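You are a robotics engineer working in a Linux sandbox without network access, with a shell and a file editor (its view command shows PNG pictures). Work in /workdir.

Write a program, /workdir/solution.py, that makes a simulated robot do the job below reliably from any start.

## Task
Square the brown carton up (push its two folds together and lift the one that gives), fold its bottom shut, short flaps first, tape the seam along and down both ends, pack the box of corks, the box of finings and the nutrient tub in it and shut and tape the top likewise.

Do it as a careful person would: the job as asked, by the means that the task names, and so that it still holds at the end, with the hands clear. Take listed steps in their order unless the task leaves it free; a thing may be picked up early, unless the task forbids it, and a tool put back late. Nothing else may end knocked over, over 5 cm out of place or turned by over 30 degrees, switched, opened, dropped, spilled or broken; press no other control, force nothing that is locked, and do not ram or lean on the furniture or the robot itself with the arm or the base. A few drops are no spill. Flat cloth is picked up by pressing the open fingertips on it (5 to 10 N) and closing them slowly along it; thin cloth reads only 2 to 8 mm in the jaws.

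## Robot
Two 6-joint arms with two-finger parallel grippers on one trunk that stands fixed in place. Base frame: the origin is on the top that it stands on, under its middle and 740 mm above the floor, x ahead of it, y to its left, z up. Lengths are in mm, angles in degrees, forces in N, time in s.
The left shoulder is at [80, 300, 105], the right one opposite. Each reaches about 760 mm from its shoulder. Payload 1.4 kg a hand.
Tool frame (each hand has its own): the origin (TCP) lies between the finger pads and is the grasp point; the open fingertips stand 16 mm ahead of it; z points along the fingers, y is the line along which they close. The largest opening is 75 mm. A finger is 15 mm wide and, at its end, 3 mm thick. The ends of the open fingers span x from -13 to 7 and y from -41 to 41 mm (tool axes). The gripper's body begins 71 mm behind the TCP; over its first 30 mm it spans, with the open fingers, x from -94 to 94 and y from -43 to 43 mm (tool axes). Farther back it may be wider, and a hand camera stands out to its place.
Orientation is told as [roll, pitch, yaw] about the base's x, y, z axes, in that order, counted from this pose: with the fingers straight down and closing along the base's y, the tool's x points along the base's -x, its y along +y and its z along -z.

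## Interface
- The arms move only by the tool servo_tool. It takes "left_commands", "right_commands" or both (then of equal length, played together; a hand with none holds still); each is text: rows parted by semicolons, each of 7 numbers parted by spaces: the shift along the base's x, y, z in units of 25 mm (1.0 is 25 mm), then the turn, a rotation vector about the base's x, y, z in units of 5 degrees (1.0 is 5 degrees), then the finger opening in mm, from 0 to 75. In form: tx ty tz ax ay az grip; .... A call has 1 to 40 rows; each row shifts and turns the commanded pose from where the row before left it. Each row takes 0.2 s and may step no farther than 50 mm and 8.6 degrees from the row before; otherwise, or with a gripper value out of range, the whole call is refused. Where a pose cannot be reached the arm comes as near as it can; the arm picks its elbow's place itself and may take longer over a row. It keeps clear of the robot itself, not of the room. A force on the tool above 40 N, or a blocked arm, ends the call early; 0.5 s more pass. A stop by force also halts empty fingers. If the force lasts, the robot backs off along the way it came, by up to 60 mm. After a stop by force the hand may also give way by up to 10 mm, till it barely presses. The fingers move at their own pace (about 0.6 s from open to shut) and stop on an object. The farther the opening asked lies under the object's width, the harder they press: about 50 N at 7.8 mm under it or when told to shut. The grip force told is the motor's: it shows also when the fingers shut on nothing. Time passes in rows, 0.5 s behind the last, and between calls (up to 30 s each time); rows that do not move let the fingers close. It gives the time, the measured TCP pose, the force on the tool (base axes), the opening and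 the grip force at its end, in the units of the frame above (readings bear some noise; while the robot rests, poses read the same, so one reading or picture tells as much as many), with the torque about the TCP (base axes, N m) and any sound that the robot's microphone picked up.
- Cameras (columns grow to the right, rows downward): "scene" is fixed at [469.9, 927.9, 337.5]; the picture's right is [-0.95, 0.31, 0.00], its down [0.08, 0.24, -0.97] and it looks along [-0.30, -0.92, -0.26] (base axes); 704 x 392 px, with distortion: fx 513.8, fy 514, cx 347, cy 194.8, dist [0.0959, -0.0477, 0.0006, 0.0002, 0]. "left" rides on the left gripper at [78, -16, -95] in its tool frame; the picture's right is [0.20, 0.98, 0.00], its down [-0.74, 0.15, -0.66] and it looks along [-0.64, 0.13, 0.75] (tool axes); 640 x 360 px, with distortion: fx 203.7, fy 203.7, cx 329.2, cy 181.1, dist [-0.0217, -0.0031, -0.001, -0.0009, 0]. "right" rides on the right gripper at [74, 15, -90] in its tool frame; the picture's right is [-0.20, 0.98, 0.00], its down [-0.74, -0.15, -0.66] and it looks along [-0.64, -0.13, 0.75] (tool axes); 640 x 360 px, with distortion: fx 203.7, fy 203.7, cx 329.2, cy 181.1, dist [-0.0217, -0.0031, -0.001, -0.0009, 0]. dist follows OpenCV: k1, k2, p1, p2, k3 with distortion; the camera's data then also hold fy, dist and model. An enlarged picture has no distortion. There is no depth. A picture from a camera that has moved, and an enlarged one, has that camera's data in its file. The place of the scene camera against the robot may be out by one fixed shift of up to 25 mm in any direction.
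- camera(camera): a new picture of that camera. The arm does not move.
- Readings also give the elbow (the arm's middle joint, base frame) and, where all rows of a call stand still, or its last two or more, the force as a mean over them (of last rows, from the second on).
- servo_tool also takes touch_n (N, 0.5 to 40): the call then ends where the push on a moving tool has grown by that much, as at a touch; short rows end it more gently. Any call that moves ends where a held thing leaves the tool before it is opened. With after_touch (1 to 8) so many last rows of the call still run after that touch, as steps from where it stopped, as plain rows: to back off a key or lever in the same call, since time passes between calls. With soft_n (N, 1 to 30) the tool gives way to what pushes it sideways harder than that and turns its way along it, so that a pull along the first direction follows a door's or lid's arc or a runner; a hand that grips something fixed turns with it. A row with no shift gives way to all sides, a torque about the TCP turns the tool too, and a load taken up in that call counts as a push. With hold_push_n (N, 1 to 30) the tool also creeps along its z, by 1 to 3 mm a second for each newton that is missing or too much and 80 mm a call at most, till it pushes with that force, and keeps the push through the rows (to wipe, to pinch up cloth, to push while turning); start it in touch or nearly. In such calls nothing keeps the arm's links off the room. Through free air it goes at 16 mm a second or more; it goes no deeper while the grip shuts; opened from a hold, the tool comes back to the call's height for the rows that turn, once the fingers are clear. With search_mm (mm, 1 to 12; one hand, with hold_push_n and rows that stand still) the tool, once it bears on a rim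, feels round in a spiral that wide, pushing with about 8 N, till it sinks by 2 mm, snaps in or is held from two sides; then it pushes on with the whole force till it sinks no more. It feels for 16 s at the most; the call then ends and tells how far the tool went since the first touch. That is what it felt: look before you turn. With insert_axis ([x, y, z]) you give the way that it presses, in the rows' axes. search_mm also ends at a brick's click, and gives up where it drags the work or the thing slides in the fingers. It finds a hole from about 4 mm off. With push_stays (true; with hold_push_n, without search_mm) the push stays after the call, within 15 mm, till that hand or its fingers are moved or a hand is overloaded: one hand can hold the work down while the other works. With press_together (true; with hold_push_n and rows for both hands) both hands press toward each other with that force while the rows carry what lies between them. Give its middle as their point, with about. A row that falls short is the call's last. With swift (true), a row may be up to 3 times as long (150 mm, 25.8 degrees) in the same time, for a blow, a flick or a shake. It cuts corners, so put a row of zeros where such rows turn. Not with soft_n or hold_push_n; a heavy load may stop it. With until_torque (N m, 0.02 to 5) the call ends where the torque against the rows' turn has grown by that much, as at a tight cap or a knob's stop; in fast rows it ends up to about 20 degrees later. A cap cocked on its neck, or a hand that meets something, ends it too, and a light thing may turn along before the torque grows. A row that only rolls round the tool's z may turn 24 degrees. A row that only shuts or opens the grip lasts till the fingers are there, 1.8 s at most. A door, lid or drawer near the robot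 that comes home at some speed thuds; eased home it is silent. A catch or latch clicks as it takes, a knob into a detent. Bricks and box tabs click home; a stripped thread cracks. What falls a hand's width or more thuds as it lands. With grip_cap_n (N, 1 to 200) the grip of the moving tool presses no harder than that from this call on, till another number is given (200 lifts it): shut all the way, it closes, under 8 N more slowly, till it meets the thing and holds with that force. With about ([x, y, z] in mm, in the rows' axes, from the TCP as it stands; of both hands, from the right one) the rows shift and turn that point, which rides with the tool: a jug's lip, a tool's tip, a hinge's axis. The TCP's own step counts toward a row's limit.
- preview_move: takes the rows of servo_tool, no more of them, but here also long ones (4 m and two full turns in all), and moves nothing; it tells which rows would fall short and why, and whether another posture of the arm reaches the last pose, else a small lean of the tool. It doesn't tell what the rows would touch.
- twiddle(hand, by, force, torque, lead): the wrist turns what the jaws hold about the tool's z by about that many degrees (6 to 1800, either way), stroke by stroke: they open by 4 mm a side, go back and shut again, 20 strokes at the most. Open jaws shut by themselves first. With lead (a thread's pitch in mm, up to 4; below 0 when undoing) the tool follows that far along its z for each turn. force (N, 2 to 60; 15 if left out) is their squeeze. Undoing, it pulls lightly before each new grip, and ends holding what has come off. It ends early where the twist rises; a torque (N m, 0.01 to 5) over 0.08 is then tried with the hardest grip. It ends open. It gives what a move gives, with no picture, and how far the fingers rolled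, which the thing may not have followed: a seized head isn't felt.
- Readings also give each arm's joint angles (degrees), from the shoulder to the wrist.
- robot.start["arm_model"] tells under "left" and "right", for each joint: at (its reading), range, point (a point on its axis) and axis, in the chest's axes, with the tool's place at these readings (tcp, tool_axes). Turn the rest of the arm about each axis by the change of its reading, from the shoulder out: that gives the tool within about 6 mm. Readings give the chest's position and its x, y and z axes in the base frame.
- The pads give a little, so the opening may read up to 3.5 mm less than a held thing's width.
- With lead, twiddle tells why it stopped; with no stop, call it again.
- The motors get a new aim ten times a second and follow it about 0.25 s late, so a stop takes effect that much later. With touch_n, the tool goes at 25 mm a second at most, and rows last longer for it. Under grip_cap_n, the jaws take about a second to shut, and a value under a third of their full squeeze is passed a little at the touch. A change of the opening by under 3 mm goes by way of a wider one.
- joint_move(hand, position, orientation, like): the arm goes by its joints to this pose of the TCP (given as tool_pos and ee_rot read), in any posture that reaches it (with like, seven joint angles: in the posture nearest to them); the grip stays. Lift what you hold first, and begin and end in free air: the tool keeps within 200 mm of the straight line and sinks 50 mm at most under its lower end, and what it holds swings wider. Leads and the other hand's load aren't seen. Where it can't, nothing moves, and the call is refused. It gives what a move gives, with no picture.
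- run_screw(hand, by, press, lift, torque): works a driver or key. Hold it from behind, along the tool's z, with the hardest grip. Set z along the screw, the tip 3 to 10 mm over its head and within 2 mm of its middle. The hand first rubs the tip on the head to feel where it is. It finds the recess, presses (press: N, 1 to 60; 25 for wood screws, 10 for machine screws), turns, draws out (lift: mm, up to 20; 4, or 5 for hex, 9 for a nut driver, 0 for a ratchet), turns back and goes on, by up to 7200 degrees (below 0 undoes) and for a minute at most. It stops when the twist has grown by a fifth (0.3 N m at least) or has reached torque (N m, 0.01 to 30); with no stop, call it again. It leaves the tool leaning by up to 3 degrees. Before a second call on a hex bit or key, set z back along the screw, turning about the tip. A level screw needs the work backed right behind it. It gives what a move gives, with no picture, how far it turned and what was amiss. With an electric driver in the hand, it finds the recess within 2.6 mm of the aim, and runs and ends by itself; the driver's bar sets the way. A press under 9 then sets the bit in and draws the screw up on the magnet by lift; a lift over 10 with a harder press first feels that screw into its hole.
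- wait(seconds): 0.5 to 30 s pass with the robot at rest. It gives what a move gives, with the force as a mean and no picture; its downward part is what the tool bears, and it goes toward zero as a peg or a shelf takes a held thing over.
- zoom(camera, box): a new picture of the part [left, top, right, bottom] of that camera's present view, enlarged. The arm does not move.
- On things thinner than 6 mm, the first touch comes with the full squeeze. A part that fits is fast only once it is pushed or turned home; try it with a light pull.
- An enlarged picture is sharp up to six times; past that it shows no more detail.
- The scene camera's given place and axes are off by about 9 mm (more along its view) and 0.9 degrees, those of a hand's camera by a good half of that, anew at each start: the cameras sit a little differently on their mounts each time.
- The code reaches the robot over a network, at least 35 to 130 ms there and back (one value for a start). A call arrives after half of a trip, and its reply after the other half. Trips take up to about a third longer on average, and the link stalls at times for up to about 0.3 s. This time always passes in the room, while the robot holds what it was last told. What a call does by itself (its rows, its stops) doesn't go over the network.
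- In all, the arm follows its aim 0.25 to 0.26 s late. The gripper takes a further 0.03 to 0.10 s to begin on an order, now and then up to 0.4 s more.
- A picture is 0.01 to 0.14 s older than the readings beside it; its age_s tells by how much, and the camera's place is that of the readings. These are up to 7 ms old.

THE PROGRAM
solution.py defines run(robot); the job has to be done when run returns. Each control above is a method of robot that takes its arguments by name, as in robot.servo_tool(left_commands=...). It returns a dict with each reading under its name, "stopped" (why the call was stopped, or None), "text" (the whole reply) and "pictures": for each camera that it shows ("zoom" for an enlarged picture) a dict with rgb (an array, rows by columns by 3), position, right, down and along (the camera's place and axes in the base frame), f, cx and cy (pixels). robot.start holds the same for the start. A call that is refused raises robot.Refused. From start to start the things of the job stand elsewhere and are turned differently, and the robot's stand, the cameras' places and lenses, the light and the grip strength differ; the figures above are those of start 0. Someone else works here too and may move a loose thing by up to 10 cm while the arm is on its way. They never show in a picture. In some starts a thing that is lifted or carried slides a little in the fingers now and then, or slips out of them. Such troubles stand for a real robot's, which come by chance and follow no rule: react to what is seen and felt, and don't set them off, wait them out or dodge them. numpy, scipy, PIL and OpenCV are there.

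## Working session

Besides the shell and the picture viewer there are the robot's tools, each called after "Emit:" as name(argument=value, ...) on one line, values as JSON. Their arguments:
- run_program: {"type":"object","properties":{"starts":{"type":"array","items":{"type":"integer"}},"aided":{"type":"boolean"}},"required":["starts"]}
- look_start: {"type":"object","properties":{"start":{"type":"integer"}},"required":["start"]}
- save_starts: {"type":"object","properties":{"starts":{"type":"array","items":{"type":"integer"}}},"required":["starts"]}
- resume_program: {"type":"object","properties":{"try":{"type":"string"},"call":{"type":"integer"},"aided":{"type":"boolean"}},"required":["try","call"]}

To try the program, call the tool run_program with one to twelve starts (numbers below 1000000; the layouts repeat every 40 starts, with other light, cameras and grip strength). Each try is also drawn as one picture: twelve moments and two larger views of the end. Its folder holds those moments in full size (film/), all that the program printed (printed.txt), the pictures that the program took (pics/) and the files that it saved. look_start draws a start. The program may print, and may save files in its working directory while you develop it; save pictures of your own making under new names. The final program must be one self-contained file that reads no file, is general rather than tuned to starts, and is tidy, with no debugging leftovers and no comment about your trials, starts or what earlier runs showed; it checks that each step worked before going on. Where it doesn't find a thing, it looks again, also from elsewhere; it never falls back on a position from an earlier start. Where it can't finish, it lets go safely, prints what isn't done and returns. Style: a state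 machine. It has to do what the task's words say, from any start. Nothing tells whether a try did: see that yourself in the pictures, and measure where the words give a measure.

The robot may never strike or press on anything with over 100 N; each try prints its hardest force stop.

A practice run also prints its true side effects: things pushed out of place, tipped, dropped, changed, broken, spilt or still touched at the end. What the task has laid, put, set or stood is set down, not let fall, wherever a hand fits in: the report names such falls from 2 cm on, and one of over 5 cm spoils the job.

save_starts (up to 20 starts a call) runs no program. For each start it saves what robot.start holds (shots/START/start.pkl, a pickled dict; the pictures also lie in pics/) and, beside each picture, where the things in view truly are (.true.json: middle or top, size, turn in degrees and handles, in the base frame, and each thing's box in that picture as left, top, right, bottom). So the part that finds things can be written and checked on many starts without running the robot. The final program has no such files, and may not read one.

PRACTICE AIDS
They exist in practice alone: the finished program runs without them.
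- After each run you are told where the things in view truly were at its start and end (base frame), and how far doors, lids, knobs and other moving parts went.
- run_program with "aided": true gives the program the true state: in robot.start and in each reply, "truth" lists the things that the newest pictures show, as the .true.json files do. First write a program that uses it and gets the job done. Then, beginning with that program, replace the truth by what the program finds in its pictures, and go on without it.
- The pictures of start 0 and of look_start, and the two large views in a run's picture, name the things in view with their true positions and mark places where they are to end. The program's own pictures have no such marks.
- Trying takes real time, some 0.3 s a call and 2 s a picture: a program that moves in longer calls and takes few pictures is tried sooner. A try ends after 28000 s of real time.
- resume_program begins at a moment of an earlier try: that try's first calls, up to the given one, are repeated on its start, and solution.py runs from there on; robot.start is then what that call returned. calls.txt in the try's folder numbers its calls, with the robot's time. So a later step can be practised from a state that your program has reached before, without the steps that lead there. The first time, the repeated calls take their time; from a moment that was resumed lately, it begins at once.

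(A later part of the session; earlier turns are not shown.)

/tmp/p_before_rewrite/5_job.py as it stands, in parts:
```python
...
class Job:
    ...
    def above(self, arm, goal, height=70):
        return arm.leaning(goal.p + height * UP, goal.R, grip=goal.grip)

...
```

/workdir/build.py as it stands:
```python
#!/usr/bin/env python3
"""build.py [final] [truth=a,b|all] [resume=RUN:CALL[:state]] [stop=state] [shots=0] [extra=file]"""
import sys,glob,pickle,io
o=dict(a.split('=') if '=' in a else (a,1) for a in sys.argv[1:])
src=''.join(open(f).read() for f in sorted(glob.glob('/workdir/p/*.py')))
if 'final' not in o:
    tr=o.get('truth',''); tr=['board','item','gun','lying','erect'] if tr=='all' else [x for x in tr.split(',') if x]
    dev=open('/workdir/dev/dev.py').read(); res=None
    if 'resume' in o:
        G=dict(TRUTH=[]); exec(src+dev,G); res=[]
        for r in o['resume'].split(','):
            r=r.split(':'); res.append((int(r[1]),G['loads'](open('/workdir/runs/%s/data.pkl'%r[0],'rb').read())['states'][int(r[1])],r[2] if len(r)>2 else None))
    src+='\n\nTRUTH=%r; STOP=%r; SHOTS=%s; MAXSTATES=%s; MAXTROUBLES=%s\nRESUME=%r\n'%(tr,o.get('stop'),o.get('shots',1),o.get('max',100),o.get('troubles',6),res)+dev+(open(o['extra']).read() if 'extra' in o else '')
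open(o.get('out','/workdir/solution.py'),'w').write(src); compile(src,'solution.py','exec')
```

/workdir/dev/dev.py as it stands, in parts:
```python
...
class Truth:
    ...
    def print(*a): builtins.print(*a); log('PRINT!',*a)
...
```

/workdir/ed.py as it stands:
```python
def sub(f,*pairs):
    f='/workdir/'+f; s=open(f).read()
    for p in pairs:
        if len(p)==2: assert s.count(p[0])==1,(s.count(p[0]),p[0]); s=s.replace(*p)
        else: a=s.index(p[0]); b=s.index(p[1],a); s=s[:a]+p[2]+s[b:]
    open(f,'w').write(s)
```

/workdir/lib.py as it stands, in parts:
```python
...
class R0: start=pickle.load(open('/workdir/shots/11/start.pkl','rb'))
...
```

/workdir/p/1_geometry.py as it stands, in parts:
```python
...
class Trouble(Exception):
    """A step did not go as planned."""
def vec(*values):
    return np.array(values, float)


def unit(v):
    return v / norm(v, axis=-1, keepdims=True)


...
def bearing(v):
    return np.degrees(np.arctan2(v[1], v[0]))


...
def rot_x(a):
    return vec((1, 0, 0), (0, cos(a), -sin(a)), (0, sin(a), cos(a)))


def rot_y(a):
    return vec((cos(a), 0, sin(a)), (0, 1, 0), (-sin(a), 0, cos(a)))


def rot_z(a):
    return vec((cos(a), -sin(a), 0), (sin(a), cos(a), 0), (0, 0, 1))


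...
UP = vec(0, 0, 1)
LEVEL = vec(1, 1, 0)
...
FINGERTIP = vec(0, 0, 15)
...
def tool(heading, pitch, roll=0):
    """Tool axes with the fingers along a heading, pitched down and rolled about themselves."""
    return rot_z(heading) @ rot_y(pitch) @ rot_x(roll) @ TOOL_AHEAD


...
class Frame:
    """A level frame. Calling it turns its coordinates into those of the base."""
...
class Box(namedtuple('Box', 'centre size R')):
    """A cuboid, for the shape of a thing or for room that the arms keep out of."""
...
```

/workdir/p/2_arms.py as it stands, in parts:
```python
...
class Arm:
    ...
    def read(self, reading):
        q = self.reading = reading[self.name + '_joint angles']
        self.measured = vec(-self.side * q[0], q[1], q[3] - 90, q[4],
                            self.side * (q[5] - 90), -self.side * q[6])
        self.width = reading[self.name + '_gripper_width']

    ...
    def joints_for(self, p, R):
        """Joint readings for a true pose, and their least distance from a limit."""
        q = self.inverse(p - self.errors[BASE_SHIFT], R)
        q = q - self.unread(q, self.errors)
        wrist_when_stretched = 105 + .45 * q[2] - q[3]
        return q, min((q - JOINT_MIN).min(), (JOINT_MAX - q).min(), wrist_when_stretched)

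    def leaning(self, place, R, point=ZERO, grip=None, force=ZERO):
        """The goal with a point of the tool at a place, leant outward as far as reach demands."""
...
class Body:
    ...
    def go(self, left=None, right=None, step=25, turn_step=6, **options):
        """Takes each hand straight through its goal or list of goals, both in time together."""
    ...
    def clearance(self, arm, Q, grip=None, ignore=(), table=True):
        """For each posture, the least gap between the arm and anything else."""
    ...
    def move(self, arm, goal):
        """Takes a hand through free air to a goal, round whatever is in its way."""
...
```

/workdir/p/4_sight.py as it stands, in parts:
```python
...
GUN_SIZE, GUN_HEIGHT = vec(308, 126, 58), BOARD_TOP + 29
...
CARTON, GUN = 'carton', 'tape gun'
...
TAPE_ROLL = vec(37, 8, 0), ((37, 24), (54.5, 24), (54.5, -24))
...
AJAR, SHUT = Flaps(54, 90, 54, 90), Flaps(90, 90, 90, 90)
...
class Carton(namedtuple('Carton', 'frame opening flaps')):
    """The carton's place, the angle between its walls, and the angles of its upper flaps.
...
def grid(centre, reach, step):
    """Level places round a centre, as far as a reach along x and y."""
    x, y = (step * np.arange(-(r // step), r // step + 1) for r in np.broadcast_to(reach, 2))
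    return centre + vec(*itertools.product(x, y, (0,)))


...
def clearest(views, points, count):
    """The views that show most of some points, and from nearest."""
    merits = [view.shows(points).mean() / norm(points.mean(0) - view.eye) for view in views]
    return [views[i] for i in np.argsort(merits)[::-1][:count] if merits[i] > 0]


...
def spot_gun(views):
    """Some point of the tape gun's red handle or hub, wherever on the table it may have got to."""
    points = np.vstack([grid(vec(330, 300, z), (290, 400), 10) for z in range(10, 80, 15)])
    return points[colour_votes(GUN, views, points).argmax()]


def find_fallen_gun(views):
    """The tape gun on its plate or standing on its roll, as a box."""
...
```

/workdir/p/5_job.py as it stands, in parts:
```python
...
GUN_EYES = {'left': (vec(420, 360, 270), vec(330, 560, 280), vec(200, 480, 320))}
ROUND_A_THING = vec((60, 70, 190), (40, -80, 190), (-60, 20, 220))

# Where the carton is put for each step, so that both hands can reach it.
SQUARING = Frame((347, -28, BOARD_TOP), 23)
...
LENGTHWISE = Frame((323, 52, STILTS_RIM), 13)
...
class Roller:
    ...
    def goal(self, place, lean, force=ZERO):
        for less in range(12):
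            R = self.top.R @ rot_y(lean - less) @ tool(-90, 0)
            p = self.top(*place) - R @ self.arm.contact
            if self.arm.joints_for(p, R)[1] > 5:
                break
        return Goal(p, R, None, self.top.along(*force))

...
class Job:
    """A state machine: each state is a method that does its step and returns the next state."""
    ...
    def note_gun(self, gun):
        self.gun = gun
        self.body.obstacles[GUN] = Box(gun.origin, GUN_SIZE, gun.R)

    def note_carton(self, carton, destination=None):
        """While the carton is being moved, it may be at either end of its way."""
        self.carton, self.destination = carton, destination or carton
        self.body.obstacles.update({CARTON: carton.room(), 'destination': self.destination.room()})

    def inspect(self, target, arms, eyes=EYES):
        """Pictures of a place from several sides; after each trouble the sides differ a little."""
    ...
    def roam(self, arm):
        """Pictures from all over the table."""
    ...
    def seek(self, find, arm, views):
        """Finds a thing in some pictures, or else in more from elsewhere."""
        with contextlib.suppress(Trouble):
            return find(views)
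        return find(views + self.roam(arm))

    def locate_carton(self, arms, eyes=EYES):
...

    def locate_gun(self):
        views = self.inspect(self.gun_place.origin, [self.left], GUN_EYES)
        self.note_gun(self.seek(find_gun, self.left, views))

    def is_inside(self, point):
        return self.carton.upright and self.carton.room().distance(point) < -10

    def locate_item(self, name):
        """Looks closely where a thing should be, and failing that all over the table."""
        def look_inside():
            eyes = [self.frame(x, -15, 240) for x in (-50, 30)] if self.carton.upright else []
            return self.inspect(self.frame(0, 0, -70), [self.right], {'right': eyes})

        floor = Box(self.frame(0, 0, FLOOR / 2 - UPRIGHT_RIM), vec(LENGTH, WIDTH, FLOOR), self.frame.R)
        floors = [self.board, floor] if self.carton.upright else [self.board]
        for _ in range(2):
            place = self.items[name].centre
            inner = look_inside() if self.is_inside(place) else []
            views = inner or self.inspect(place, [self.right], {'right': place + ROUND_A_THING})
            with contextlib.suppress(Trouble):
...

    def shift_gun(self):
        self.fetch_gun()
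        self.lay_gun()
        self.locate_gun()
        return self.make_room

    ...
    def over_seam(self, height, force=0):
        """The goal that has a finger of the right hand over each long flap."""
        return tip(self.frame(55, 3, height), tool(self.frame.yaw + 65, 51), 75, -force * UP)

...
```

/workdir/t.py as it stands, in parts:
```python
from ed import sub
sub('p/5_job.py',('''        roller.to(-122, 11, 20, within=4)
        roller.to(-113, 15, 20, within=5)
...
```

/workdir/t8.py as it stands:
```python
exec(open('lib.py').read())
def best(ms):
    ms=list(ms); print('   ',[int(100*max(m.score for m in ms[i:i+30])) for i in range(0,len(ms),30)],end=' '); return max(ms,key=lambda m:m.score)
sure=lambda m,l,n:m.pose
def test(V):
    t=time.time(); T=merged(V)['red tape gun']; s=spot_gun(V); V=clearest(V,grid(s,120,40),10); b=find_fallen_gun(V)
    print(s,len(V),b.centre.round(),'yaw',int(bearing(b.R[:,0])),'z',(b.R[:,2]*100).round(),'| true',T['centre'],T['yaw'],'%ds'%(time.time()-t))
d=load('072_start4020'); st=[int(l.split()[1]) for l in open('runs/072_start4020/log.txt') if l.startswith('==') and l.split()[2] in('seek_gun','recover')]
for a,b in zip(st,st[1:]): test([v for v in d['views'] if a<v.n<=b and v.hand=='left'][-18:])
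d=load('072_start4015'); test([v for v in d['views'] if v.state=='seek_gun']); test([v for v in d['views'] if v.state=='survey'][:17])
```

```bash
cd /workdir; OMP_NUM_THREADS=1 timeout 500 python3 t8.py; cat lib.py; cat dry.py
```

```text
    [12, 15, 40, 14] [570. 190.  10.] 10 [469. 180.  49.] yaw -175 z [ 10. -99.   3.] | true [467.0, 178.0, 53.0] -177.0 12s
    [9, 16, 38, 10] [570. 190.  10.] 10 [469. 180.  50.] yaw -175 z [   8. -100.    1.] | true [467.0, 178.0, 53.0] -177.0 15s
    [2, 11, 32, 1] [580. 170.  10.] 10 [484. 179.  48.] yaw 170 z [-15. -99.   1.] | true [481.0, 177.0, 53.0] 171.0 13s
    [6, 16, 32, 16] [560. 170.  25.] 10 [483. 180.  49.] yaw 170 z [-16. -99.  -0.] | true [481.0, 177.0, 53.0] 171.0 12s
    [5, 15, 31, 17] [580. 160.  10.] 10 [484. 180.  50.] yaw 171 z [-15. -99.  -0.] | true [481.0, 177.0, 53.0] 171.0 13s
    [9, 14, 16, 13] [330.   0.  70.] 10 [442. 130.  54.] yaw -168 z [ 20. -98.   1.] | true [501.0, 170.0, 45.0] 159.0 13s
    [68, 11, 14, 29] [370. 330.  70.] 3 [417. 321.  41.] yaw -179 z [  2.  -2. 100.] | true [417.0, 321.0, 41.0] 179.0 4s
    [62, 29, 27, 41] [320. 460.  55.] 9 [334. 473.  44.] yaw -174 z [  0.   0. 100.] | true [334.0, 474.0, 41.0] -176.0 12s
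import pickle,time,glob,sys,os
exec(compile(''.join(open(f).read() for f in sorted(glob.glob('/workdir/p/*.py'))),'all','exec')); TRUTH=[]; exec(open('/workdir/dev/dev.py').read())
class R0: start=pickle.load(open('/workdir/shots/11/start.pkl','rb'))
B=Body(R0)
def load(run):
    d=loads(open('/workdir/runs/%s/data.pkl'%run,'rb').read()); A={a.name:a for a in d['arms']}
    for v in d['views']: v.rgb=cv2.imdecode(v.rgb,1); v.place(A[v.hand])
    return d
def show(ims,cols=2,scale=1,out='/workdir/pics/a.png'):
    ims=[cv2.resize(np.clip(i if i.ndim==3 else np.dstack([i]*3),0,255).astype(np.uint8),None,fx=scale,fy=scale,interpolation=cv2.INTER_AREA if scale<1 else cv2.INTER_CUBIC) for i in ims]
    h=max(i.shape[0] for i in ims); w=max(i.shape[1] for i in ims); W=np.zeros((h*-(-len(ims)//cols),w*cols,3),np.uint8)
    for k,i in enumerate(ims): W[k//cols*h:,k%cols*w:][:i.shape[0],:i.shape[1]]=i
    cv2.imwrite(out,W[...,::-1])
def rect(v,o,ex,ey,w,h,s=2):
    a,b=np.meshgrid(np.arange(-w/2,w/2,1/s),np.arange(-h/2,h/2,1/s)); P=o+a[...,None]*ex+b[...,None]*ey
    uv=v.project(P).astype(np.float32); return cv2.remap(v.rgb,uv[...,0],uv[...,1],cv2.INTER_CUBIC)
def groups(d):
    G=[]
    for v in d['views']:
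        if G and G[-1][-1].state==v.state and v.n-G[-1][-1].n<=(7 if v.state[:5] in ("check","surve") else 3): G[-1].append(v)
        else: G.append([v])
    return G
def true_frame(vs,yaw=10):
    p,R,a,c=truth_pose(merged(vs)); return Frame((*c[:2],189 if c[2]>100 else 114.8),yaw+wrap(bearing(R[:,1])-yaw,180))
log=lambda *a:0
def runs(*pat): return sorted(os.path.basename(os.path.dirname(f)) for p in pat for f in glob.glob('/workdir/runs/%s*/data.pkl'%p))
def crop(v,c,size=70,px=100,im=None):
    d=unit(c-v.eye); ex=unit(np.cross(d,UP)); w=copy.copy(v); w.rgb=v.rgb if im is None else im
    return rect(w,c,ex,np.cross(d,ex),2*size,2*size,px/2/size)[:px,:px]
def seen(v,c,m=12):
    u,w=v.project(c).astype(int); return m<u<640-m and m<w<360-m and v.clear[w,u] and (c-v.eye)@v.R[:,2]>0
def draw(shape,views):
    o=[]
    for v in views:
        im=v.rgb.copy()
        for _,sn in shape.seen_in([v]):
            for u in v.project(shape.points[sn]): cv2.circle(im,tuple(int(round(x)) for x in u),1,(0,255,255),-1)
        o.append(im)
    return o
# kinematic dry run of solution.py on a start: arms go exactly where told, things are where expected
import os,pickle,sys,json
sys.path.insert(0,'/workdir'); os.chdir('/workdir'); from tr import things
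s=sys.argv[1]; T={k.replace('brown carton ',''):v for k,v in things(s).items()}
src=open('/workdir/solution.py').read(); os.makedirs('/tmp/dry%s'%s,exist_ok=True); os.chdir('/tmp/dry%s'%s); open('log.txt','w'); exec(compile(src,'/workdir/solution.py','exec'))
st=pickle.load(open('/workdir/shots/%s/start.pkl'%s,'rb')); st.update(text='',stopped=None)
class Fake:
    Refused=KeyError; start=st
    def __getattr__(s,n): return lambda **k: st
def read(a,r,_read=Arm.read):
    if not hasattr(a,'q'): return _read(a,r)
    a.measured=a.q
    if a.grip>0: a.width=a.grip
    elif not a.held:
        a.width=2; j=D.job
        for n,b in j.items.items():
            if b.distance(a.p)<3: a.width=b.size[np.abs(a.R[:,1]@b.R).argmax()] if n!=TUB else 50
        if norm(j.gun(*GUN_GRASP)-a.p)<9: a.width=22
Arm.read=read; calibrate=lambda *a: True; flush=keep=lambda:0; Body.pictures=lambda *a:[]
class V: truth=T
T.setdefault('packing board',dict(centre=[335,-13,6],size=[860,330,12],yaw=89)); bc=T['packing board']['centre']
T.setdefault('red tape gun',dict(centre=[bc[0],bc[1]+313,41],yaw=-176))
for n in ITEMS: T.setdefault(n,dict(centre=[170,bc[1]-300,40],yaw=80,tilt=0))
rng=np.random.default_rng(int(s)); J=float(sys.argv[2]) if len(sys.argv)>2 else 0
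jit=lambda F: Frame(F.origin+J*vec(*rng.uniform(-10,10,2),0),F.yaw+J*rng.uniform(-4,4))
find_board=lambda v: Truth().board([V]); find_item=lambda v,name,floors,hint=None: D.job.items[name] if hint is not None else SEEN.get(name) or Truth().item(name,[V]); SEEN={}; find_flap=lambda v,c,f: c.folded(far=90); find_gun=lambda v: D.job.gun or Truth().gun([V])
find_flat=lambda v: Carton(*Truth().lying([V]),OPEN); refit_item=lambda v,n,b: Match(1,b); fit_level=lambda s,v,f,r: Match(1,(*f.origin[:2],f.yaw))
fit_held_gun=lambda v,a: D.job.gun_in_hand; carton_stays=lambda *a: True; contents=lambda *a: ITEMS; bare_spots=lambda *a: 0
def find_carton(v,frames):
    c=D.job.destination
    if D.entered[-2]=='fold_bottom_shorts' or D.state=='bend_far_flap': c=c._replace(flaps=SHORTS_IN)
    return c._replace(frame=jit(c.frame)) if D.state=='check_carton' else c
if os.path.exists('/workdir/seen/%s.pkl'%s): SEEN=loads(open('/workdir/seen/%s.pkl'%s,'rb').read())
import builtins
run(Fake()); L=open('log.txt').read().split('\n')
builtins.print(s,'calls',D.n,D.state,'; '.join(dict((l.split()[1].split(':')[0]+l.split('|')[1].split()[0],l.split()[1]+' '+l.split('|')[1].strip()) for l in L if '|' in l and __import__('re').search('OWN!. -|HIT!|IK!|LOW!|NEAR!-',l)).values())[:400])
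if 'CRASH' in ''.join(L[-6:]): builtins.print('\n'.join(L[-14:]))
```

```bash
cd /workdir; cat > /tmp/e.py <<'EOF'
import sys; sys.path.insert(0,'/workdir')
from ed import sub
sub('p/5_job.py',
('''    def locate_gun(self):
        views = self.inspect(self.gun_place.origin, [self.left], GUN_EYES)
        self.note_gun(self.seek(find_gun, self.left, views))
''','''    def locate_gun(self):
        """Looks where the gun belongs, and failing that wherever it may have fallen."""
        def look_at(place):
            return self.inspect(place, [self.left], {'left': place + ROUND_THE_GUN})

        views = self.inspect(self.gun_place.origin, [self.left], GUN_EYES)
        try:
            self.note_gun(self.seek(find_gun, self.left, views))
        except Trouble:
            spot = spot_gun(views)
            gun = find_fallen_gun(clearest(views + look_at(spot), grid(spot, 120, 40), 10))
            self.body.obstacles[GUN] = gun
            if gun.R[2, 2] < .9:
                self.tip_gun_over(gun)
                gun = find_fallen_gun(look_at(gun.centre - 50 * gun.R[:, 2]))
            if gun.R[2, 2] < .9:
                raise
            self.note_gun(Frame(gun.centre, bearing(gun.R[:, 0])))
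'''),
('''        """Finds a thing in some pictures, or else in more from elsewhere."""
        with contextlib.suppress(Trouble):
            return find(views)
        return find(views + self.roam(arm))
''','''        """Finds a thing in some pictures, or else adds more from elsewhere to them."""
        with contextlib.suppress(Trouble):
            return find(views)
        views.extend(self.roam(arm))
        return find(views)
'''),
('''ROUND_A_THING = vec((60, 70, 190), (40, -80, 190), (-60, 20, 220))
''','''ROUND_A_THING = vec((60, 70, 190), (40, -80, 190), (-60, 20, 220))
ROUND_THE_GUN = vec((-100, 140, 240), (20, 100, 230), (-30, -90, 260))
'''),
('''    def shift_gun(self):
''','''    def tip_gun_over(self, gun):
        """Lays a gun that stands on its roll back on its plate, by a push against the top of the roll."""
        body, arm, options = self.body, self.left, []
        top, way = gun.centre + gun.R @ TAPE_ROLL[0] + 40 * UP, -unit(gun.R[:, 2] * LEVEL)
        for heading in range(-90, 91, 15):
            push = [arm.leaning(top + distance * way, tool(heading, 90), FINGERTIP, 0) for distance in (-40, 40)]
            postures, margins = zip(*(arm.joints_for(goal.p, goal.R) for goal in push))
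            options.append((min(*margins, *body.clearance(arm, postures, 0, (GUN,))), push))
        room, push = max(options, key=lambda option: option[0])
        if room < -5:
            raise Trouble('there is no room to lay the fallen tape gun flat')
        body.move(arm, arm.above(push[0], 60))
        body.go(left=push + [arm.above(push[1], 60)], step=6)

    def shift_gun(self):
'''))
EOF
python3 /tmp/e.py; cat > t9.py <<'EOF'
exec(open('lib.py').read())
j=Job(R0); b=j.body; j.note_carton(Carton(LENGTHWISE,90,SHUT))
g=j.over_seam(8); j.right.q=j.right.joints_for(g.p,g.R)[0]
arm=j.left; arm.q=arm.joints_for(arm.rest.p,arm.rest.R)[0]
for c,yaw in (((469,180,49),-175),((484,179,48),170),((400,260,50),150),((300,300,50),200)):
    gun=Box(vec(*c),GUN_SIZE,rot_z(yaw)@rot_y(-32)@rot_x(-90)); b.obstacles[GUN]=gun
    top, way = gun.centre + gun.R @ TAPE_ROLL[0] + 40 * UP, -unit(gun.R[:, 2] * LEVEL)
    out=[]
    for heading in range(-90, 91, 15):
        push = [arm.leaning(top + distance * way, tool(heading, 90), FINGERTIP, 0) for distance in (-40, 40)]
        postures, margins = zip(*(arm.joints_for(goal.p, goal.R) for goal in push))
        out.append((heading,int(min(margins)),int(min(b.clearance(arm,postures,0,(GUN,)))),int(b.clearance(arm,postures[0],0)[0])))
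    print(top.round(),way.round(1),out)
EOF
python3 t9.py
```

```text
[434. 177. 102.] [-0.1  1.  -0. ] [(-90, 8, -41, -41), (-75, 6, -39, -39), (-60, 8, -31, -31), (-45, 7, -25, -25), (-30, 6, -19, -19), (-15, 6, -12, -12), (0, 6, -5, -5), (15, 7, -9, -9), (30, 7, -14, -14), (45, 6, -9, -9), (60, 7, -29, -29), (75, 8, -29, -29), (90, 7, -25, -25)]
[449. 185. 101.] [ 0.2  1.  -0. ] [(-90, 8, -35, -35), (-75, 6, -29, -29), (-60, 8, -23, -23), (-45, 7, -18, -18), (-30, 6, -12, -12), (-15, 7, -5, -5), (0, 8, 0, -5), (15, 6, 0, -7), (30, 7, -7, -8), (45, 9, -5, -10), (60, 7, -31, -31), (75, 9, -24, -24), (90, 7, -18, -19)]
[369. 278. 103.] [ 0.5  0.9 -0. ] [(-90, 12, 1, 1), (-75, 12, 3, 0), (-60, 11, 0, -1), (-45, 10, 3, -3), (-30, 10, 10, -4), (-15, 9, 24, -5), (0, 9, 44, -6), (15, 9, 56, -9), (30, 10, 47, -11), (45, 10, 30, -14), (60, 11, 19, -18), (75, 11, 14, -21), (90, 12, 12, -23)]
[267. 288. 103.] [-0.3  0.9 -0. ] [(-90, 11, 14, 0), (-75, 12, 18, 4), (-60, 12, 23, 5), (-45, 13, 25, 3), (-30, 13, 33, 1), (-15, 13, 45, 0), (0, 13, 49, -1), (15, 13, 56, -2), (30, 13, 67, -4), (45, 13, 50, -6), (60, 13, 36, -8), (75, 12, 28, -10), (90, 12, 25, -13)]
```

View /workdir/runs/072_start4020/z0612.jpg

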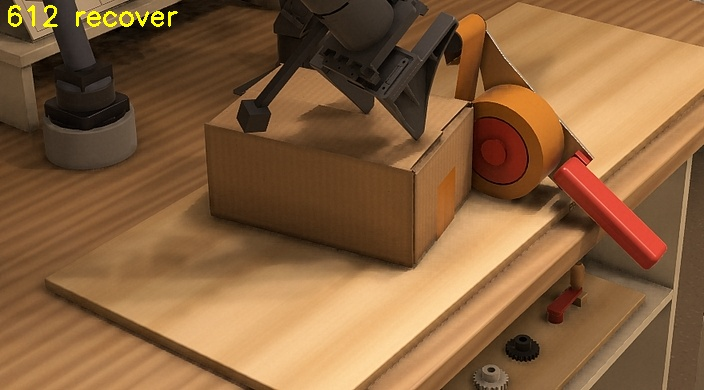

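```bash
cd /workdir; ./build.py && OMP_NUM_THREADS=1 timeout 400 python3 dry.py 11 1
```

```text
The job is done.
11 calls 394 check_gun 
```

Emit:
run_program(starts=[4020,5002,5006,5018,5021,5022,5023,5024,5025,5000,5007,5035], aided=true)

```text
start 4020: the program ran to its end; ended at 1340 s after 682 calls; force stops 0; side effects: none; picture: runs/073_start4020/film.png
truly, at the start (base frame, mm): brown carton middle [358.0, 138.0, 14.0], turned 90.0 degrees; box of corks middle [219.0, -157.0, 37.0], turned -14.0 degrees; brown carton inside top [403.0, 138.0, 91.0], turned 90.0 degrees; box of finings middle [367.0, -122.0, 40.0], turned -139.0 degrees; nutrient tub middle [476.0, -125.0, 44.0], turned -170.0 degrees; brown carton back wall middle [357.0, 288.0, 23.0], turned to 178.0 degrees (shut 90.0, open 0.0); brown carton back bottom flap middle [446.0, 288.0, 23.0], turned to 0.0 degrees (shut 90.0, open 0.0); packing board middle [338.0, 213.0, 6.0], turned 90.0 degrees; brown carton back top flap middle [269.0, 288.0, 23.0], turned to 0.0 degrees (shut 90.0, open 0.0); brown carton front bottom flap middle [447.0, 138.0, 14.0], turned to 0.0 degrees (shut 90.0, open 0.0); brown carton left wall middle [358.0, 103.0, 20.0], turned to 2.0 degrees (shut 90.0, open 0.0); brown carton left bottom flap middle [443.0, 103.0, 20.0], turned to 0.0 degrees (shut 90.0, open 0.0); brown carton front top flap middle [269.0, 138.0, 14.0], turned to 0.0 degrees (shut 90.0, open 0.0); brown carton left top flap middle [273.0, 103.0, 20.0], turned to 0.0 degrees (shut 90.0, open 0.0); red tape gun middle [333.0, 526.0, 41.0], turned -175.0 degrees
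truly, at the end (base frame, mm): brown carton middle [293.0, 135.0, 64.0], turned 15.0 degrees; packing board middle [337.0, 213.0, 6.0], turned 90.0 degrees; brown carton front top flap middle [303.0, 98.0, 115.0], turned to 90.2 degrees (shut 90.0, open 0.0); red tape gun middle [332.0, 518.0, 41.0], turned -178.0 degrees; brown carton right top flap middle [387.0, 80.0, 110.0], turned to 91.5 degrees (shut 90.0, open 0.0); brown carton left top flap middle [244.0, 43.0, 111.0], turned to 90.0 degrees (shut 90.0, open 0.0); brown carton front bottom flap middle [303.0, 98.0, 14.0], turned to 90.0 degrees (shut 90.0, open 0.0); brown carton right wall middle [424.0, 90.0, 64.0], turned to 88.1 degrees (shut 90.0, open 0.0); brown carton back top flap middle [328.0, 25.0, 115.0], turned to 90.3 degrees (shut 90.0, open 0.0); brown carton left wall middle [208.0, 32.0, 64.0], turned to 88.1 degrees (shut 90.0, open 0.0); brown carton back wall middle [338.0, -12.0, 64.0], turned to 91.9 degrees (shut 90.0, open 0.0); brown carton back bottom flap middle [328.0, 25.0, 14.0], turned to 90.0 degrees (shut 90.0, open 0.0)
truly, parts that move: brown carton back wall turns from 90 (shut) to 0 (open) degrees: 178 at the start, 45 to 178 on the way, 91.9 at the end; brown carton back bottom flap turns from 90 (shut) to 0 (open) degrees: 0 at the start, -1.5 to 90.3 on the way, 90 at the end; brown carton back top flap turns from 90 (shut) to 0 (open) degrees: 0 at the start, -0.3 to 90.4 on the way, 90.3 at the end; brown carton front bottom flap turns from 90 (shut) to 0 (open) degrees: 0 at the start, 0 to 90.5 on the way, 90 at the end; brown carton left wall turns from 90 (shut) to 0 (open) degrees: 2 at the start, 2 to 135 on the way, 88.1 at the end; brown carton left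 bottom flap turns from 90 (shut) to 0 (open) degrees: 0 at the start, 0 to 148.4 on the way, 89.7 at the end; brown carton front top flap turns from 90 (shut) to 0 (open) degrees: 0 at the start, -0.1 to 90.5 on the way, 90.2 at the end; brown carton left top flap turns from 90 (shut) to 0 (open) degrees: 0 at the start, -2.1 to 116 on the way, 90 at the end
make_room: a move ended early (stopped in row 22 (right hand): the held thing left the tool; the commanded pose is now the measured one)
The job is done.

start 5002: the program ran to its end; ended at 1542 s after 791 calls; force stops 0; side effects: none; picture: runs/073_start5002/film.png
truly, at the start (base frame, mm): box of corks middle [189.0, -103.0, 37.0], turned -40.0 degrees; brown carton inside top [400.0, 173.0, 91.0], turned 89.0 degrees; box of finings middle [342.0, -148.0, 40.0], turned -92.0 degrees; nutrient tub middle [310.0, -45.0, 44.0], turned 88.0 degrees; brown carton back wall middle [356.0, 323.0, 23.0], turned to 178.0 degrees (shut 90.0, open 0.0); brown carton back bottom flap middle [445.0, 322.0, 23.0], turned to 0.0 degrees (shut 90.0, open 0.0); brown carton right bottom flap middle [442.0, 357.0, 16.0], turned to -0.0 degrees (shut 90.0, open 0.0); brown carton right wall middle [357.0, 358.0, 16.0], turned to 2.0 degrees (shut 90.0, open 0.0); packing board middle [336.0, 248.0, 6.0], turned 89.0 degrees; brown carton back top flap middle [267.0, 324.0, 23.0], turned to 0.0 degrees (shut 90.0, open 0.0); brown carton front bottom flap middle [444.0, 172.0, 14.0], turned to 0.0 degrees (shut 90.0, open 0.0); brown carton left bottom flap middle [440.0, 137.0, 20.0], turned to 0.0 degrees (shut 90.0, open 0.0); brown carton left wall middle [355.0, 138.0, 20.0], turned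 to 2.0 degrees (shut 90.0, open 0.0); brown carton front top flap middle [266.0, 174.0, 14.0], turned to 0.0 degrees (shut 90.0, open 0.0); brown carton left top flap middle [270.0, 139.0, 20.0], turned to 0.0 degrees (shut 90.0, open 0.0); red tape gun middle [335.0, 561.0, 41.0], turned -176.0 degrees
truly, at the end (base frame, mm): brown carton middle [296.0, 128.0, 64.0], turned 11.0 degrees; packing board middle [335.0, 249.0, 6.0], turned 89.0 degrees; brown carton front top flap middle [303.0, 90.0, 115.0], turned to 90.2 degrees (shut 90.0, open 0.0); brown carton right top flap middle [386.0, 65.0, 111.0], turned to 90.4 degrees (shut 90.0, open 0.0); red tape gun middle [332.0, 563.0, 41.0], turned -176.0 degrees; brown carton front bottom flap middle [303.0, 90.0, 14.0], turned to 90.0 degrees (shut 90.0, open 0.0); brown carton right wall middle [423.0, 74.0, 64.0], turned to 87.4 degrees (shut 90.0, open 0.0); brown carton back top flap middle [324.0, 16.0, 115.0], turned to 90.3 degrees (shut 90.0, open 0.0); brown carton back wall middle [331.0, -22.0, 64.0], turned to 92.6 degrees (shut 90.0, open 0.0); brown carton right bottom flap middle [386.0, 65.0, 17.0], turned to 89.7 degrees (shut 90.0, open 0.0); brown carton left wall middle [204.0, 31.0, 64.0], turned to 87.4 degrees (shut 90.0, open 0.0); brown carton back bottom flap middle [324.0, 16.0, 14.0], turned to 90.0 degrees (shut 90.0, open 0.0)
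truly, parts that move: brown carton back wall turns from 90 (shut) to 0 (open) degrees: 178 at the start, 45 to 178 on the way, 92.6 at the end; brown carton back bottom flap turns from 90 (shut) to 0 (open) degrees: 0 at the start, -1.3 to 90.3 on the way, 90 at the end; brown carton right bottom flap turns from 90 (shut) to 0 (open) degrees: -0 at the start, -0 to 147.8 on the way, 89.7 at the end; brown carton right wall turns from 90 (shut) to 0 (open) degrees: 2 at the start, 2 to 135 on the way, 87.4 at the end; brown carton back top flap turns from 90 (shut) to 0 (open) degrees: 0 at the start, -0.8 to 90.3 on the way, 90.3 at the end; brown carton front bottom flap turns from 90 (shut) to 0 (open) degrees: 0 at the start, 0 to 90.4 on the way, 90 at the end; brown carton left bottom flap turns from 90 (shut) to 0 (open) degrees: 0 at the start, 0 to 148.3 on the way, 89.7 at the end; brown carton left wall turns from 90 (shut) to 0 (open) degrees: 2 at the start, 2 to 135 on the way, 87.4 at the end
take_gun: a move ended early (stopped in row 17 (left hand): the held thing left the tool; the commanded pose is now the measured one)
pack: the nutrient tub does not seem to be where it was
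The job is done.

start 5006: the program ran to its end; ended at 1282 s after 642 calls; force stops 0; side effects: none; picture: runs/073_start5006/film.png
truly, at the start (base frame, mm): box of corks middle [189.0, -83.0, 37.0], turned -74.0 degrees; brown carton inside top [280.0, 111.0, 91.0], turned 69.0 degrees; box of finings middle [452.0, 32.0, 40.0], turned 44.0 degrees; nutrient tub middle [403.0, -114.0, 44.0], turned -30.0 degrees; brown carton back bottom flap middle [374.0, 235.0, 23.0], turned to 0.0 degrees (shut 90.0, open 0.0); brown carton back wall middle [291.0, 267.0, 23.0], turned to 178.0 degrees (shut 90.0, open 0.0); packing board middle [330.0, 205.0, 6.0], turned 88.0 degrees; brown carton back top flap middle [208.0, 298.0, 23.0], turned to 0.0 degrees (shut 90.0, open 0.0); brown carton front bottom flap middle [321.0, 95.0, 14.0], turned to 0.0 degrees (shut 90.0, open 0.0); red tape gun middle [336.0, 518.0, 41.0], turned -177.0 degrees; brown carton left bottom flap middle [305.0, 64.0, 20.0], turned to 0.0 degrees (shut 90.0, open 0.0); brown carton left wall middle [225.0, 94.0, 20.0], turned to 2.0 degrees (shut 90.0, open 0.0); brown carton front top flap middle [155.0, 158.0, 14.0], turned to 0.0 degrees (shut 90.0, open 0.0); brown carton left top flap middle [146.0, 124.0, 20.0], turned to 0.0 degrees (shut 90.0, open 0.0)
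truly, at the end (base frame, mm): brown carton middle [300.0, 126.0, 64.0], turned 12.0 degrees; packing board middle [330.0, 205.0, 6.0], turned 88.0 degrees; brown carton front top flap middle [308.0, 88.0, 115.0], turned to 90.2 degrees (shut 90.0, open 0.0); red tape gun middle [336.0, 527.0, 41.0], turned -174.0 degrees; brown carton right top flap middle [392.0, 66.0, 109.0], turned to 92.7 degrees (shut 90.0, open 0.0); brown carton left top flap middle [247.0, 37.0, 111.0], turned to 90.0 degrees (shut 90.0, open 0.0); brown carton right wall middle [429.0, 75.0, 64.0], turned to 87.6 degrees (shut 90.0, open 0.0); brown carton back top flap middle [331.0, 14.0, 115.0], turned to 90.3 degrees (shut 90.0, open 0.0); brown carton back wall middle [339.0, -23.0, 64.0], turned to 92.4 degrees (shut 90.0, open 0.0); brown carton left wall middle [210.0, 27.0, 64.0], turned to 87.6 degrees (shut 90.0, open 0.0)
truly, parts that move: brown carton back bottom flap turns from 90 (shut) to 0 (open) degrees: 0 at the start, -1 to 90.3 on the way, 90 at the end; brown carton back wall turns from 90 (shut) to 0 (open) degrees: 178 at the start, 45 to 178 on the way, 92.4 at the end; brown carton back top flap turns from 90 (shut) to 0 (open) degrees: 0 at the start, -0.8 to 90.3 on the way, 90.3 at the end; brown carton front bottom flap turns from 90 (shut) to 0 (open) degrees: 0 at the start, 0 to 90.4 on the way, 90 at the end; brown carton left bottom flap turns from 90 (shut) to 0 (open) degrees: 0 at the start, 0 to 148.4 on the way, 89.7 at the end; brown carton left wall turns from 90 (shut) to 0 (open) degrees: 2 at the start, 2 to 135 on the way, 87.6 at the end; brown carton front top flap turns from 90 (shut) to 0 (open) degrees: 0 at the start, -0.1 to 90.6 on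 the way, 90.2 at the end; brown carton left top flap turns from 90 (shut) to 0 (open) degrees: 0 at the start, -1.5 to 115.9 on the way, 90 at the end
The job is done.

start 5018: the program ran to its end; ended at 1617 s after 1111 calls; force stops 0; side effects: none; picture: runs/073_start5018/film.png
truly, at the start (base frame, mm): brown carton middle [350.0, 131.0, 14.0], turned 92.0 degrees; box of corks middle [177.0, -52.0, 37.0], turned 1.0 degrees; brown carton inside top [395.0, 133.0, 91.0], turned 92.0 degrees; box of finings middle [459.0, -10.0, 40.0], turned 175.0 degrees; nutrient tub middle [486.0, -93.0, 44.0], turned 147.0 degrees; brown carton back bottom flap middle [432.0, 285.0, 23.0], turned to 0.0 degrees (shut 90.0, open 0.0); brown carton back wall middle [343.0, 281.0, 23.0], turned to 178.0 degrees (shut 90.0, open 0.0); packing board middle [327.0, 205.0, 6.0], turned 92.0 degrees; brown carton back top flap middle [255.0, 277.0, 23.0], turned to 0.0 degrees (shut 90.0, open 0.0); brown carton front bottom flap middle [439.0, 135.0, 14.0], turned to 0.0 degrees (shut 90.0, open 0.0); brown carton left bottom flap middle [436.0, 100.0, 20.0], turned to 0.0 degrees (shut 90.0, open 0.0); brown carton left wall middle [352.0, 96.0, 20.0], turned to 2.0 degrees (shut 90.0, open 0.0); brown carton front top flap middle [261.0, 127.0, 14.0], turned to 0.0 degrees (shut 90.0, open 0.0); red tape gun middle [310.0, 517.0, 41.0], turned -173.0 degrees; brown carton left top flap middle [267.0, 92.0, 20.0], turned to 0.0 degrees (shut 90.0, open 0.0)
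truly, at the end (base frame, mm): brown carton middle [350.0, 131.0, 14.0], turned 92.0 degrees; box of corks middle [271.0, -326.0, 25.0], turned 1.0 degrees; brown carton inside top [395.0, 133.0, 91.0], turned 92.0 degrees; box of finings middle [372.0, -323.0, 28.0], turned -179.0 degrees; nutrient tub middle [293.0, -180.0, 44.0], turned 148.0 degrees; red tape gun middle [310.0, 517.0, 41.0], turned -173.0 degrees; brown carton right wall middle [342.0, 316.0, 16.0], turned to 2.0 degrees (shut 90.0, open 0.0); brown carton left top flap middle [267.0, 92.0, 20.0], turned to 0.0 degrees (shut 90.0, open 0.0); brown carton back top flap middle [255.0, 277.0, 23.0], turned to 0.0 degrees (shut 90.0, open 0.0); brown carton left wall middle [352.0, 96.0, 20.0], turned to 2.0 degrees (shut 90.0, open 0.0); brown carton back wall middle [343.0, 281.0, 23.0], turned to 178.0 degrees (shut 90.0, open 0.0); brown carton back bottom flap middle [432.0, 285.0, 23.0], turned to 0.0 degrees (shut 90.0, open 0.0); brown carton front top flap middle [261.0, 127.0, 14.0], turned to 0.0 degrees (shut 90.0, open 0.0); brown carton left bottom flap middle [436.0, 100.0, 20.0], turned to 0.0 degrees (shut 90.0, open 0.0); brown carton front bottom flap middle [439.0, 135.0, 14.0], turned to 0.0 degrees (shut 90.0, open 0.0); packing board middle [327.0, 205.0, 6.0], turned 92.0 degrees
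truly, parts that move: brown carton back bottom flap turns from 90 (shut) to 0 (open) degrees: 0 at the start, 0 to 0 on the way, 0 at the end; brown carton back wall turns from 90 (shut) to 0 (open) degrees: 178 at the start, 178 to 178 on the way, 178 at the end; brown carton back top flap turns from 90 (shut) to 0 (open) degrees: 0 at the start, 0 to 0 on the way, 0 at the end; brown carton front bottom flap turns from 90 (shut) to 0 (open) degrees: 0 at the start, 0 to 0 on the way, 0 at the end; brown carton left bottom flap turns from 90 (shut) to 0 (open) degrees: 0 at the start, 0 to 0 on the way, 0 at the end; brown carton left wall turns from 90 (shut) to 0 (open) degrees: 2 at the start, 2 to 2 on the way, 2 at the end; brown carton front top flap turns from 90 (shut) to 0 (open) degrees: 0 at the start, 0 to 0 on the way, 0 at the end; brown carton left top flap turns from 90 (shut) to 0 (open) degrees: 0 at the start, 0 to 0 on the way, 0 at the end
STOPPED at make_room

start 5021: the program ran to its end; ended at 1385 s after 714 calls; force stops 0; side effects: none; picture: runs/073_start5021/film.png
truly, at the start (base frame, mm): brown carton middle [313.0, 109.0, 14.0], turned 96.0 degrees; box of corks middle [191.0, -104.0, 37.0], turned -84.0 degrees; brown carton inside top [358.0, 114.0, 91.0], turned 96.0 degrees; box of finings middle [382.0, -165.0, 40.0], turned 77.0 degrees; nutrient tub middle [457.0, -58.0, 44.0], turned -86.0 degrees; brown carton back bottom flap middle [387.0, 268.0, 23.0], turned to 0.0 degrees (shut 90.0, open 0.0); brown carton right bottom flap middle [379.0, 302.0, 16.0], turned to -0.0 degrees (shut 90.0, open 0.0); brown carton back wall middle [298.0, 259.0, 23.0], turned to 178.0 degrees (shut 90.0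, open 0.0); packing board middle [339.0, 186.0, 6.0], turned 89.0 degrees; brown carton front bottom flap middle [402.0, 118.0, 14.0], turned to 0.0 degrees (shut 90.0, open 0.0); brown carton back top flap middle [210.0, 250.0, 23.0], turned to 0.0 degrees (shut 90.0, open 0.0); red tape gun middle [339.0, 499.0, 41.0], turned -176.0 degrees; brown carton left bottom flap middle [401.0, 83.0, 20.0], turned to 0.0 degrees (shut 90.0, open 0.0); brown carton left wall middle [317.0, 75.0, 20.0], turned to 2.0 degrees (shut 90.0, open 0.0); brown carton front top flap middle [225.0, 101.0, 14.0], turned to 0.0 degrees (shut 90.0, open 0.0); brown carton left top flap middle [232.0, 66.0, 20.0], turned to 0.0 degrees (shut 90.0, open 0.0)
truly, at the end (base frame, mm): brown carton middle [301.0, 130.0, 64.0], turned 10.0 degrees; red tape gun middle [334.0, 495.0, 41.0], turned -177.0 degrees; brown carton front top flap middle [308.0, 92.0, 115.0], turned to 90.0 degrees (shut 90.0, open 0.0); packing board middle [339.0, 186.0, 6.0], turned 89.0 degrees; brown carton right top flap middle [391.0, 67.0, 111.0], turned to 90.4 degrees (shut 90.0, open 0.0); brown carton left top flap middle [246.0, 43.0, 111.0], turned to 90.0 degrees (shut 90.0, open 0.0); brown carton right wall middle [428.0, 75.0, 64.0], turned to 87.4 degrees (shut 90.0, open 0.0); brown carton back top flap middle [329.0, 17.0, 115.0], turned to 90.3 degrees (shut 90.0, open 0.0); brown carton left wall middle [209.0, 34.0, 64.0], turned to 87.4 degrees (shut 90.0, open 0.0); brown carton right bottom flap middle [391.0, 67.0, 17.0], turned to 89.7 degrees (shut 90.0, open 0.0); brown carton back wall middle [336.0, -20.0, 64.0], turned to 92.6 degrees (shut 90.0, open 0.0); brown carton back bottom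 flap middle [329.0, 17.0, 14.0], turned to 90.0 degrees (shut 90.0, open 0.0)
truly, parts that move: brown carton back bottom flap turns from 90 (shut) to 0 (open) degrees: 0 at the start, -1 to 90.4 on the way, 90 at the end; brown carton right bottom flap turns from 90 (shut) to 0 (open) degrees: -0 at the start, -0 to 148.5 on the way, 89.7 at the end; brown carton back wall turns from 90 (shut) to 0 (open) degrees: 178 at the start, 45 to 178 on the way, 92.6 at the end; brown carton front bottom flap turns from 90 (shut) to 0 (open) degrees: 0 at the start, -0.2 to 90.3 on the way, 90 at the end; brown carton back top flap turns from 90 (shut) to 0 (open) degrees: 0 at the start, -0.6 to 90.3 on the way, 90.3 at the end; brown carton left bottom flap turns from 90 (shut) to 0 (open) degrees: 0 at the start, 0 to 148.1 on the way, 89.7 at the end; brown carton left wall turns from 90 (shut) to 0 (open) degrees: 2 at the start, 2 to 135 on the way, 87.4 at the end; brown carton front top flap turns from 90 (shut) to 0 (open) degrees: 0 at the start, -0.2 to 90.4 on the way, 90 at the end
make_room: the box of finings does not seem to be where it was
The job is done.

start 5022: the program ran to its end; ended at 1229 s after 629 calls; force stops 0; side effects: none; picture: runs/073_start5022/film.png
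truly, at the start (base frame, mm): brown carton middle [350.0, 173.0, 14.0], turned 88.0 degrees; box of corks middle [242.0, -93.0, 37.0], turned 157.0 degrees; brown carton inside top [395.0, 172.0, 91.0], turned 88.0 degrees; box of finings middle [323.0, -16.0, 40.0], turned -13.0 degrees; nutrient tub middle [384.0, -88.0, 44.0], turned -88.0 degrees; brown carton back wall middle [356.0, 323.0, 23.0], turned to 178.0 degrees (shut 90.0, open 0.0); brown carton back bottom flap middle [444.0, 320.0, 23.0], turned to 0.0 degrees (shut 90.0, open 0.0); packing board middle [333.0, 249.0, 6.0], turned 88.0 degrees; brown carton back top flap middle [267.0, 326.0, 23.0], turned to 0.0 degrees (shut 90.0, open 0.0); brown carton front bottom flap middle [439.0, 170.0, 14.0], turned to 0.0 degrees (shut 90.0, open 0.0); brown carton left bottom flap middle [434.0, 135.0, 20.0], turned to 0.0 degrees (shut 90.0, open 0.0); brown carton left wall middle [349.0, 138.0, 20.0], turned to 2.0 degrees (shut 90.0, open 0.0); brown carton left top flap middle [264.0, 141.0, 20.0], turned to 0.0 degrees (shut 90.0, open 0.0); red tape gun middle [340.0, 562.0, 41.0], turned -177.0 degrees
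truly, at the end (base frame, mm): brown carton middle [300.0, 125.0, 64.0], turned 11.0 degrees; packing board middle [333.0, 249.0, 6.0], turned 88.0 degrees; brown carton front top flap middle [307.0, 87.0, 115.0], turned to 90.1 degrees (shut 90.0, open 0.0); brown carton right top flap middle [390.0, 62.0, 109.0], turned to 93.7 degrees (shut 90.0, open 0.0); red tape gun middle [338.0, 561.0, 41.0], turned -177.0 degrees; brown carton left top flap middle [245.0, 37.0, 111.0], turned to 90.0 degrees (shut 90.0, open 0.0); brown carton front bottom flap middle [307.0, 87.0, 14.0], turned to 90.0 degrees (shut 90.0, open 0.0); brown carton right wall middle [427.0, 71.0, 64.0], turned to 87.7 degrees (shut 90.0, open 0.0); brown carton back top flap middle [328.0, 12.0, 115.0], turned to 90.3 degrees (shut 90.0, open 0.0); brown carton back wall middle [335.0, -25.0, 64.0], turned to 92.3 degrees (shut 90.0, open 0.0); brown carton left wall middle [208.0, 28.0, 64.0], turned to 87.7 degrees (shut 90.0, open 0.0); brown carton back bottom flap middle [328.0, 12.0, 14.0], turned to 90.0 degrees (shut 90.0, open 0.0)
truly, parts that move: brown carton back wall turns from 90 (shut) to 0 (open) degrees: 178 at the start, 45 to 178 on the way, 92.3 at the end; brown carton back bottom flap turns from 90 (shut) to 0 (open) degrees: 0 at the start, -1 to 90.3 on the way, 90 at the end; brown carton back top flap turns from 90 (shut) to 0 (open) degrees: 0 at the start, -0.9 to 90.3 on the way, 90.3 at the end; brown carton front bottom flap turns from 90 (shut) to 0 (open) degrees: 0 at the start, 0 to 90.4 on the way, 90 at the end; brown carton left bottom flap turns from 90 (shut) to 0 (open) degrees: 0 at the start, 0 to 147.7 on the way, 89.7 at the end; brown carton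 left wall turns from 90 (shut) to 0 (open) degrees: 2 at the start, 2 to 135 on the way, 87.7 at the end; brown carton left top flap turns from 90 (shut) to 0 (open) degrees: 0 at the start, -1.8 to 116.5 on the way, 90 at the end; brown carton front top flap turns from 90 (shut) to 0 (open) degrees: 0 at the start, 0 to 90.7 on the way, 90.1 at the end
The job is done.

start 5023: the program ran to its end; ended at 1546 s after 799 calls; force stops 1, the hardest at 40 N; side effects: none; picture: runs/073_start5023/film.png
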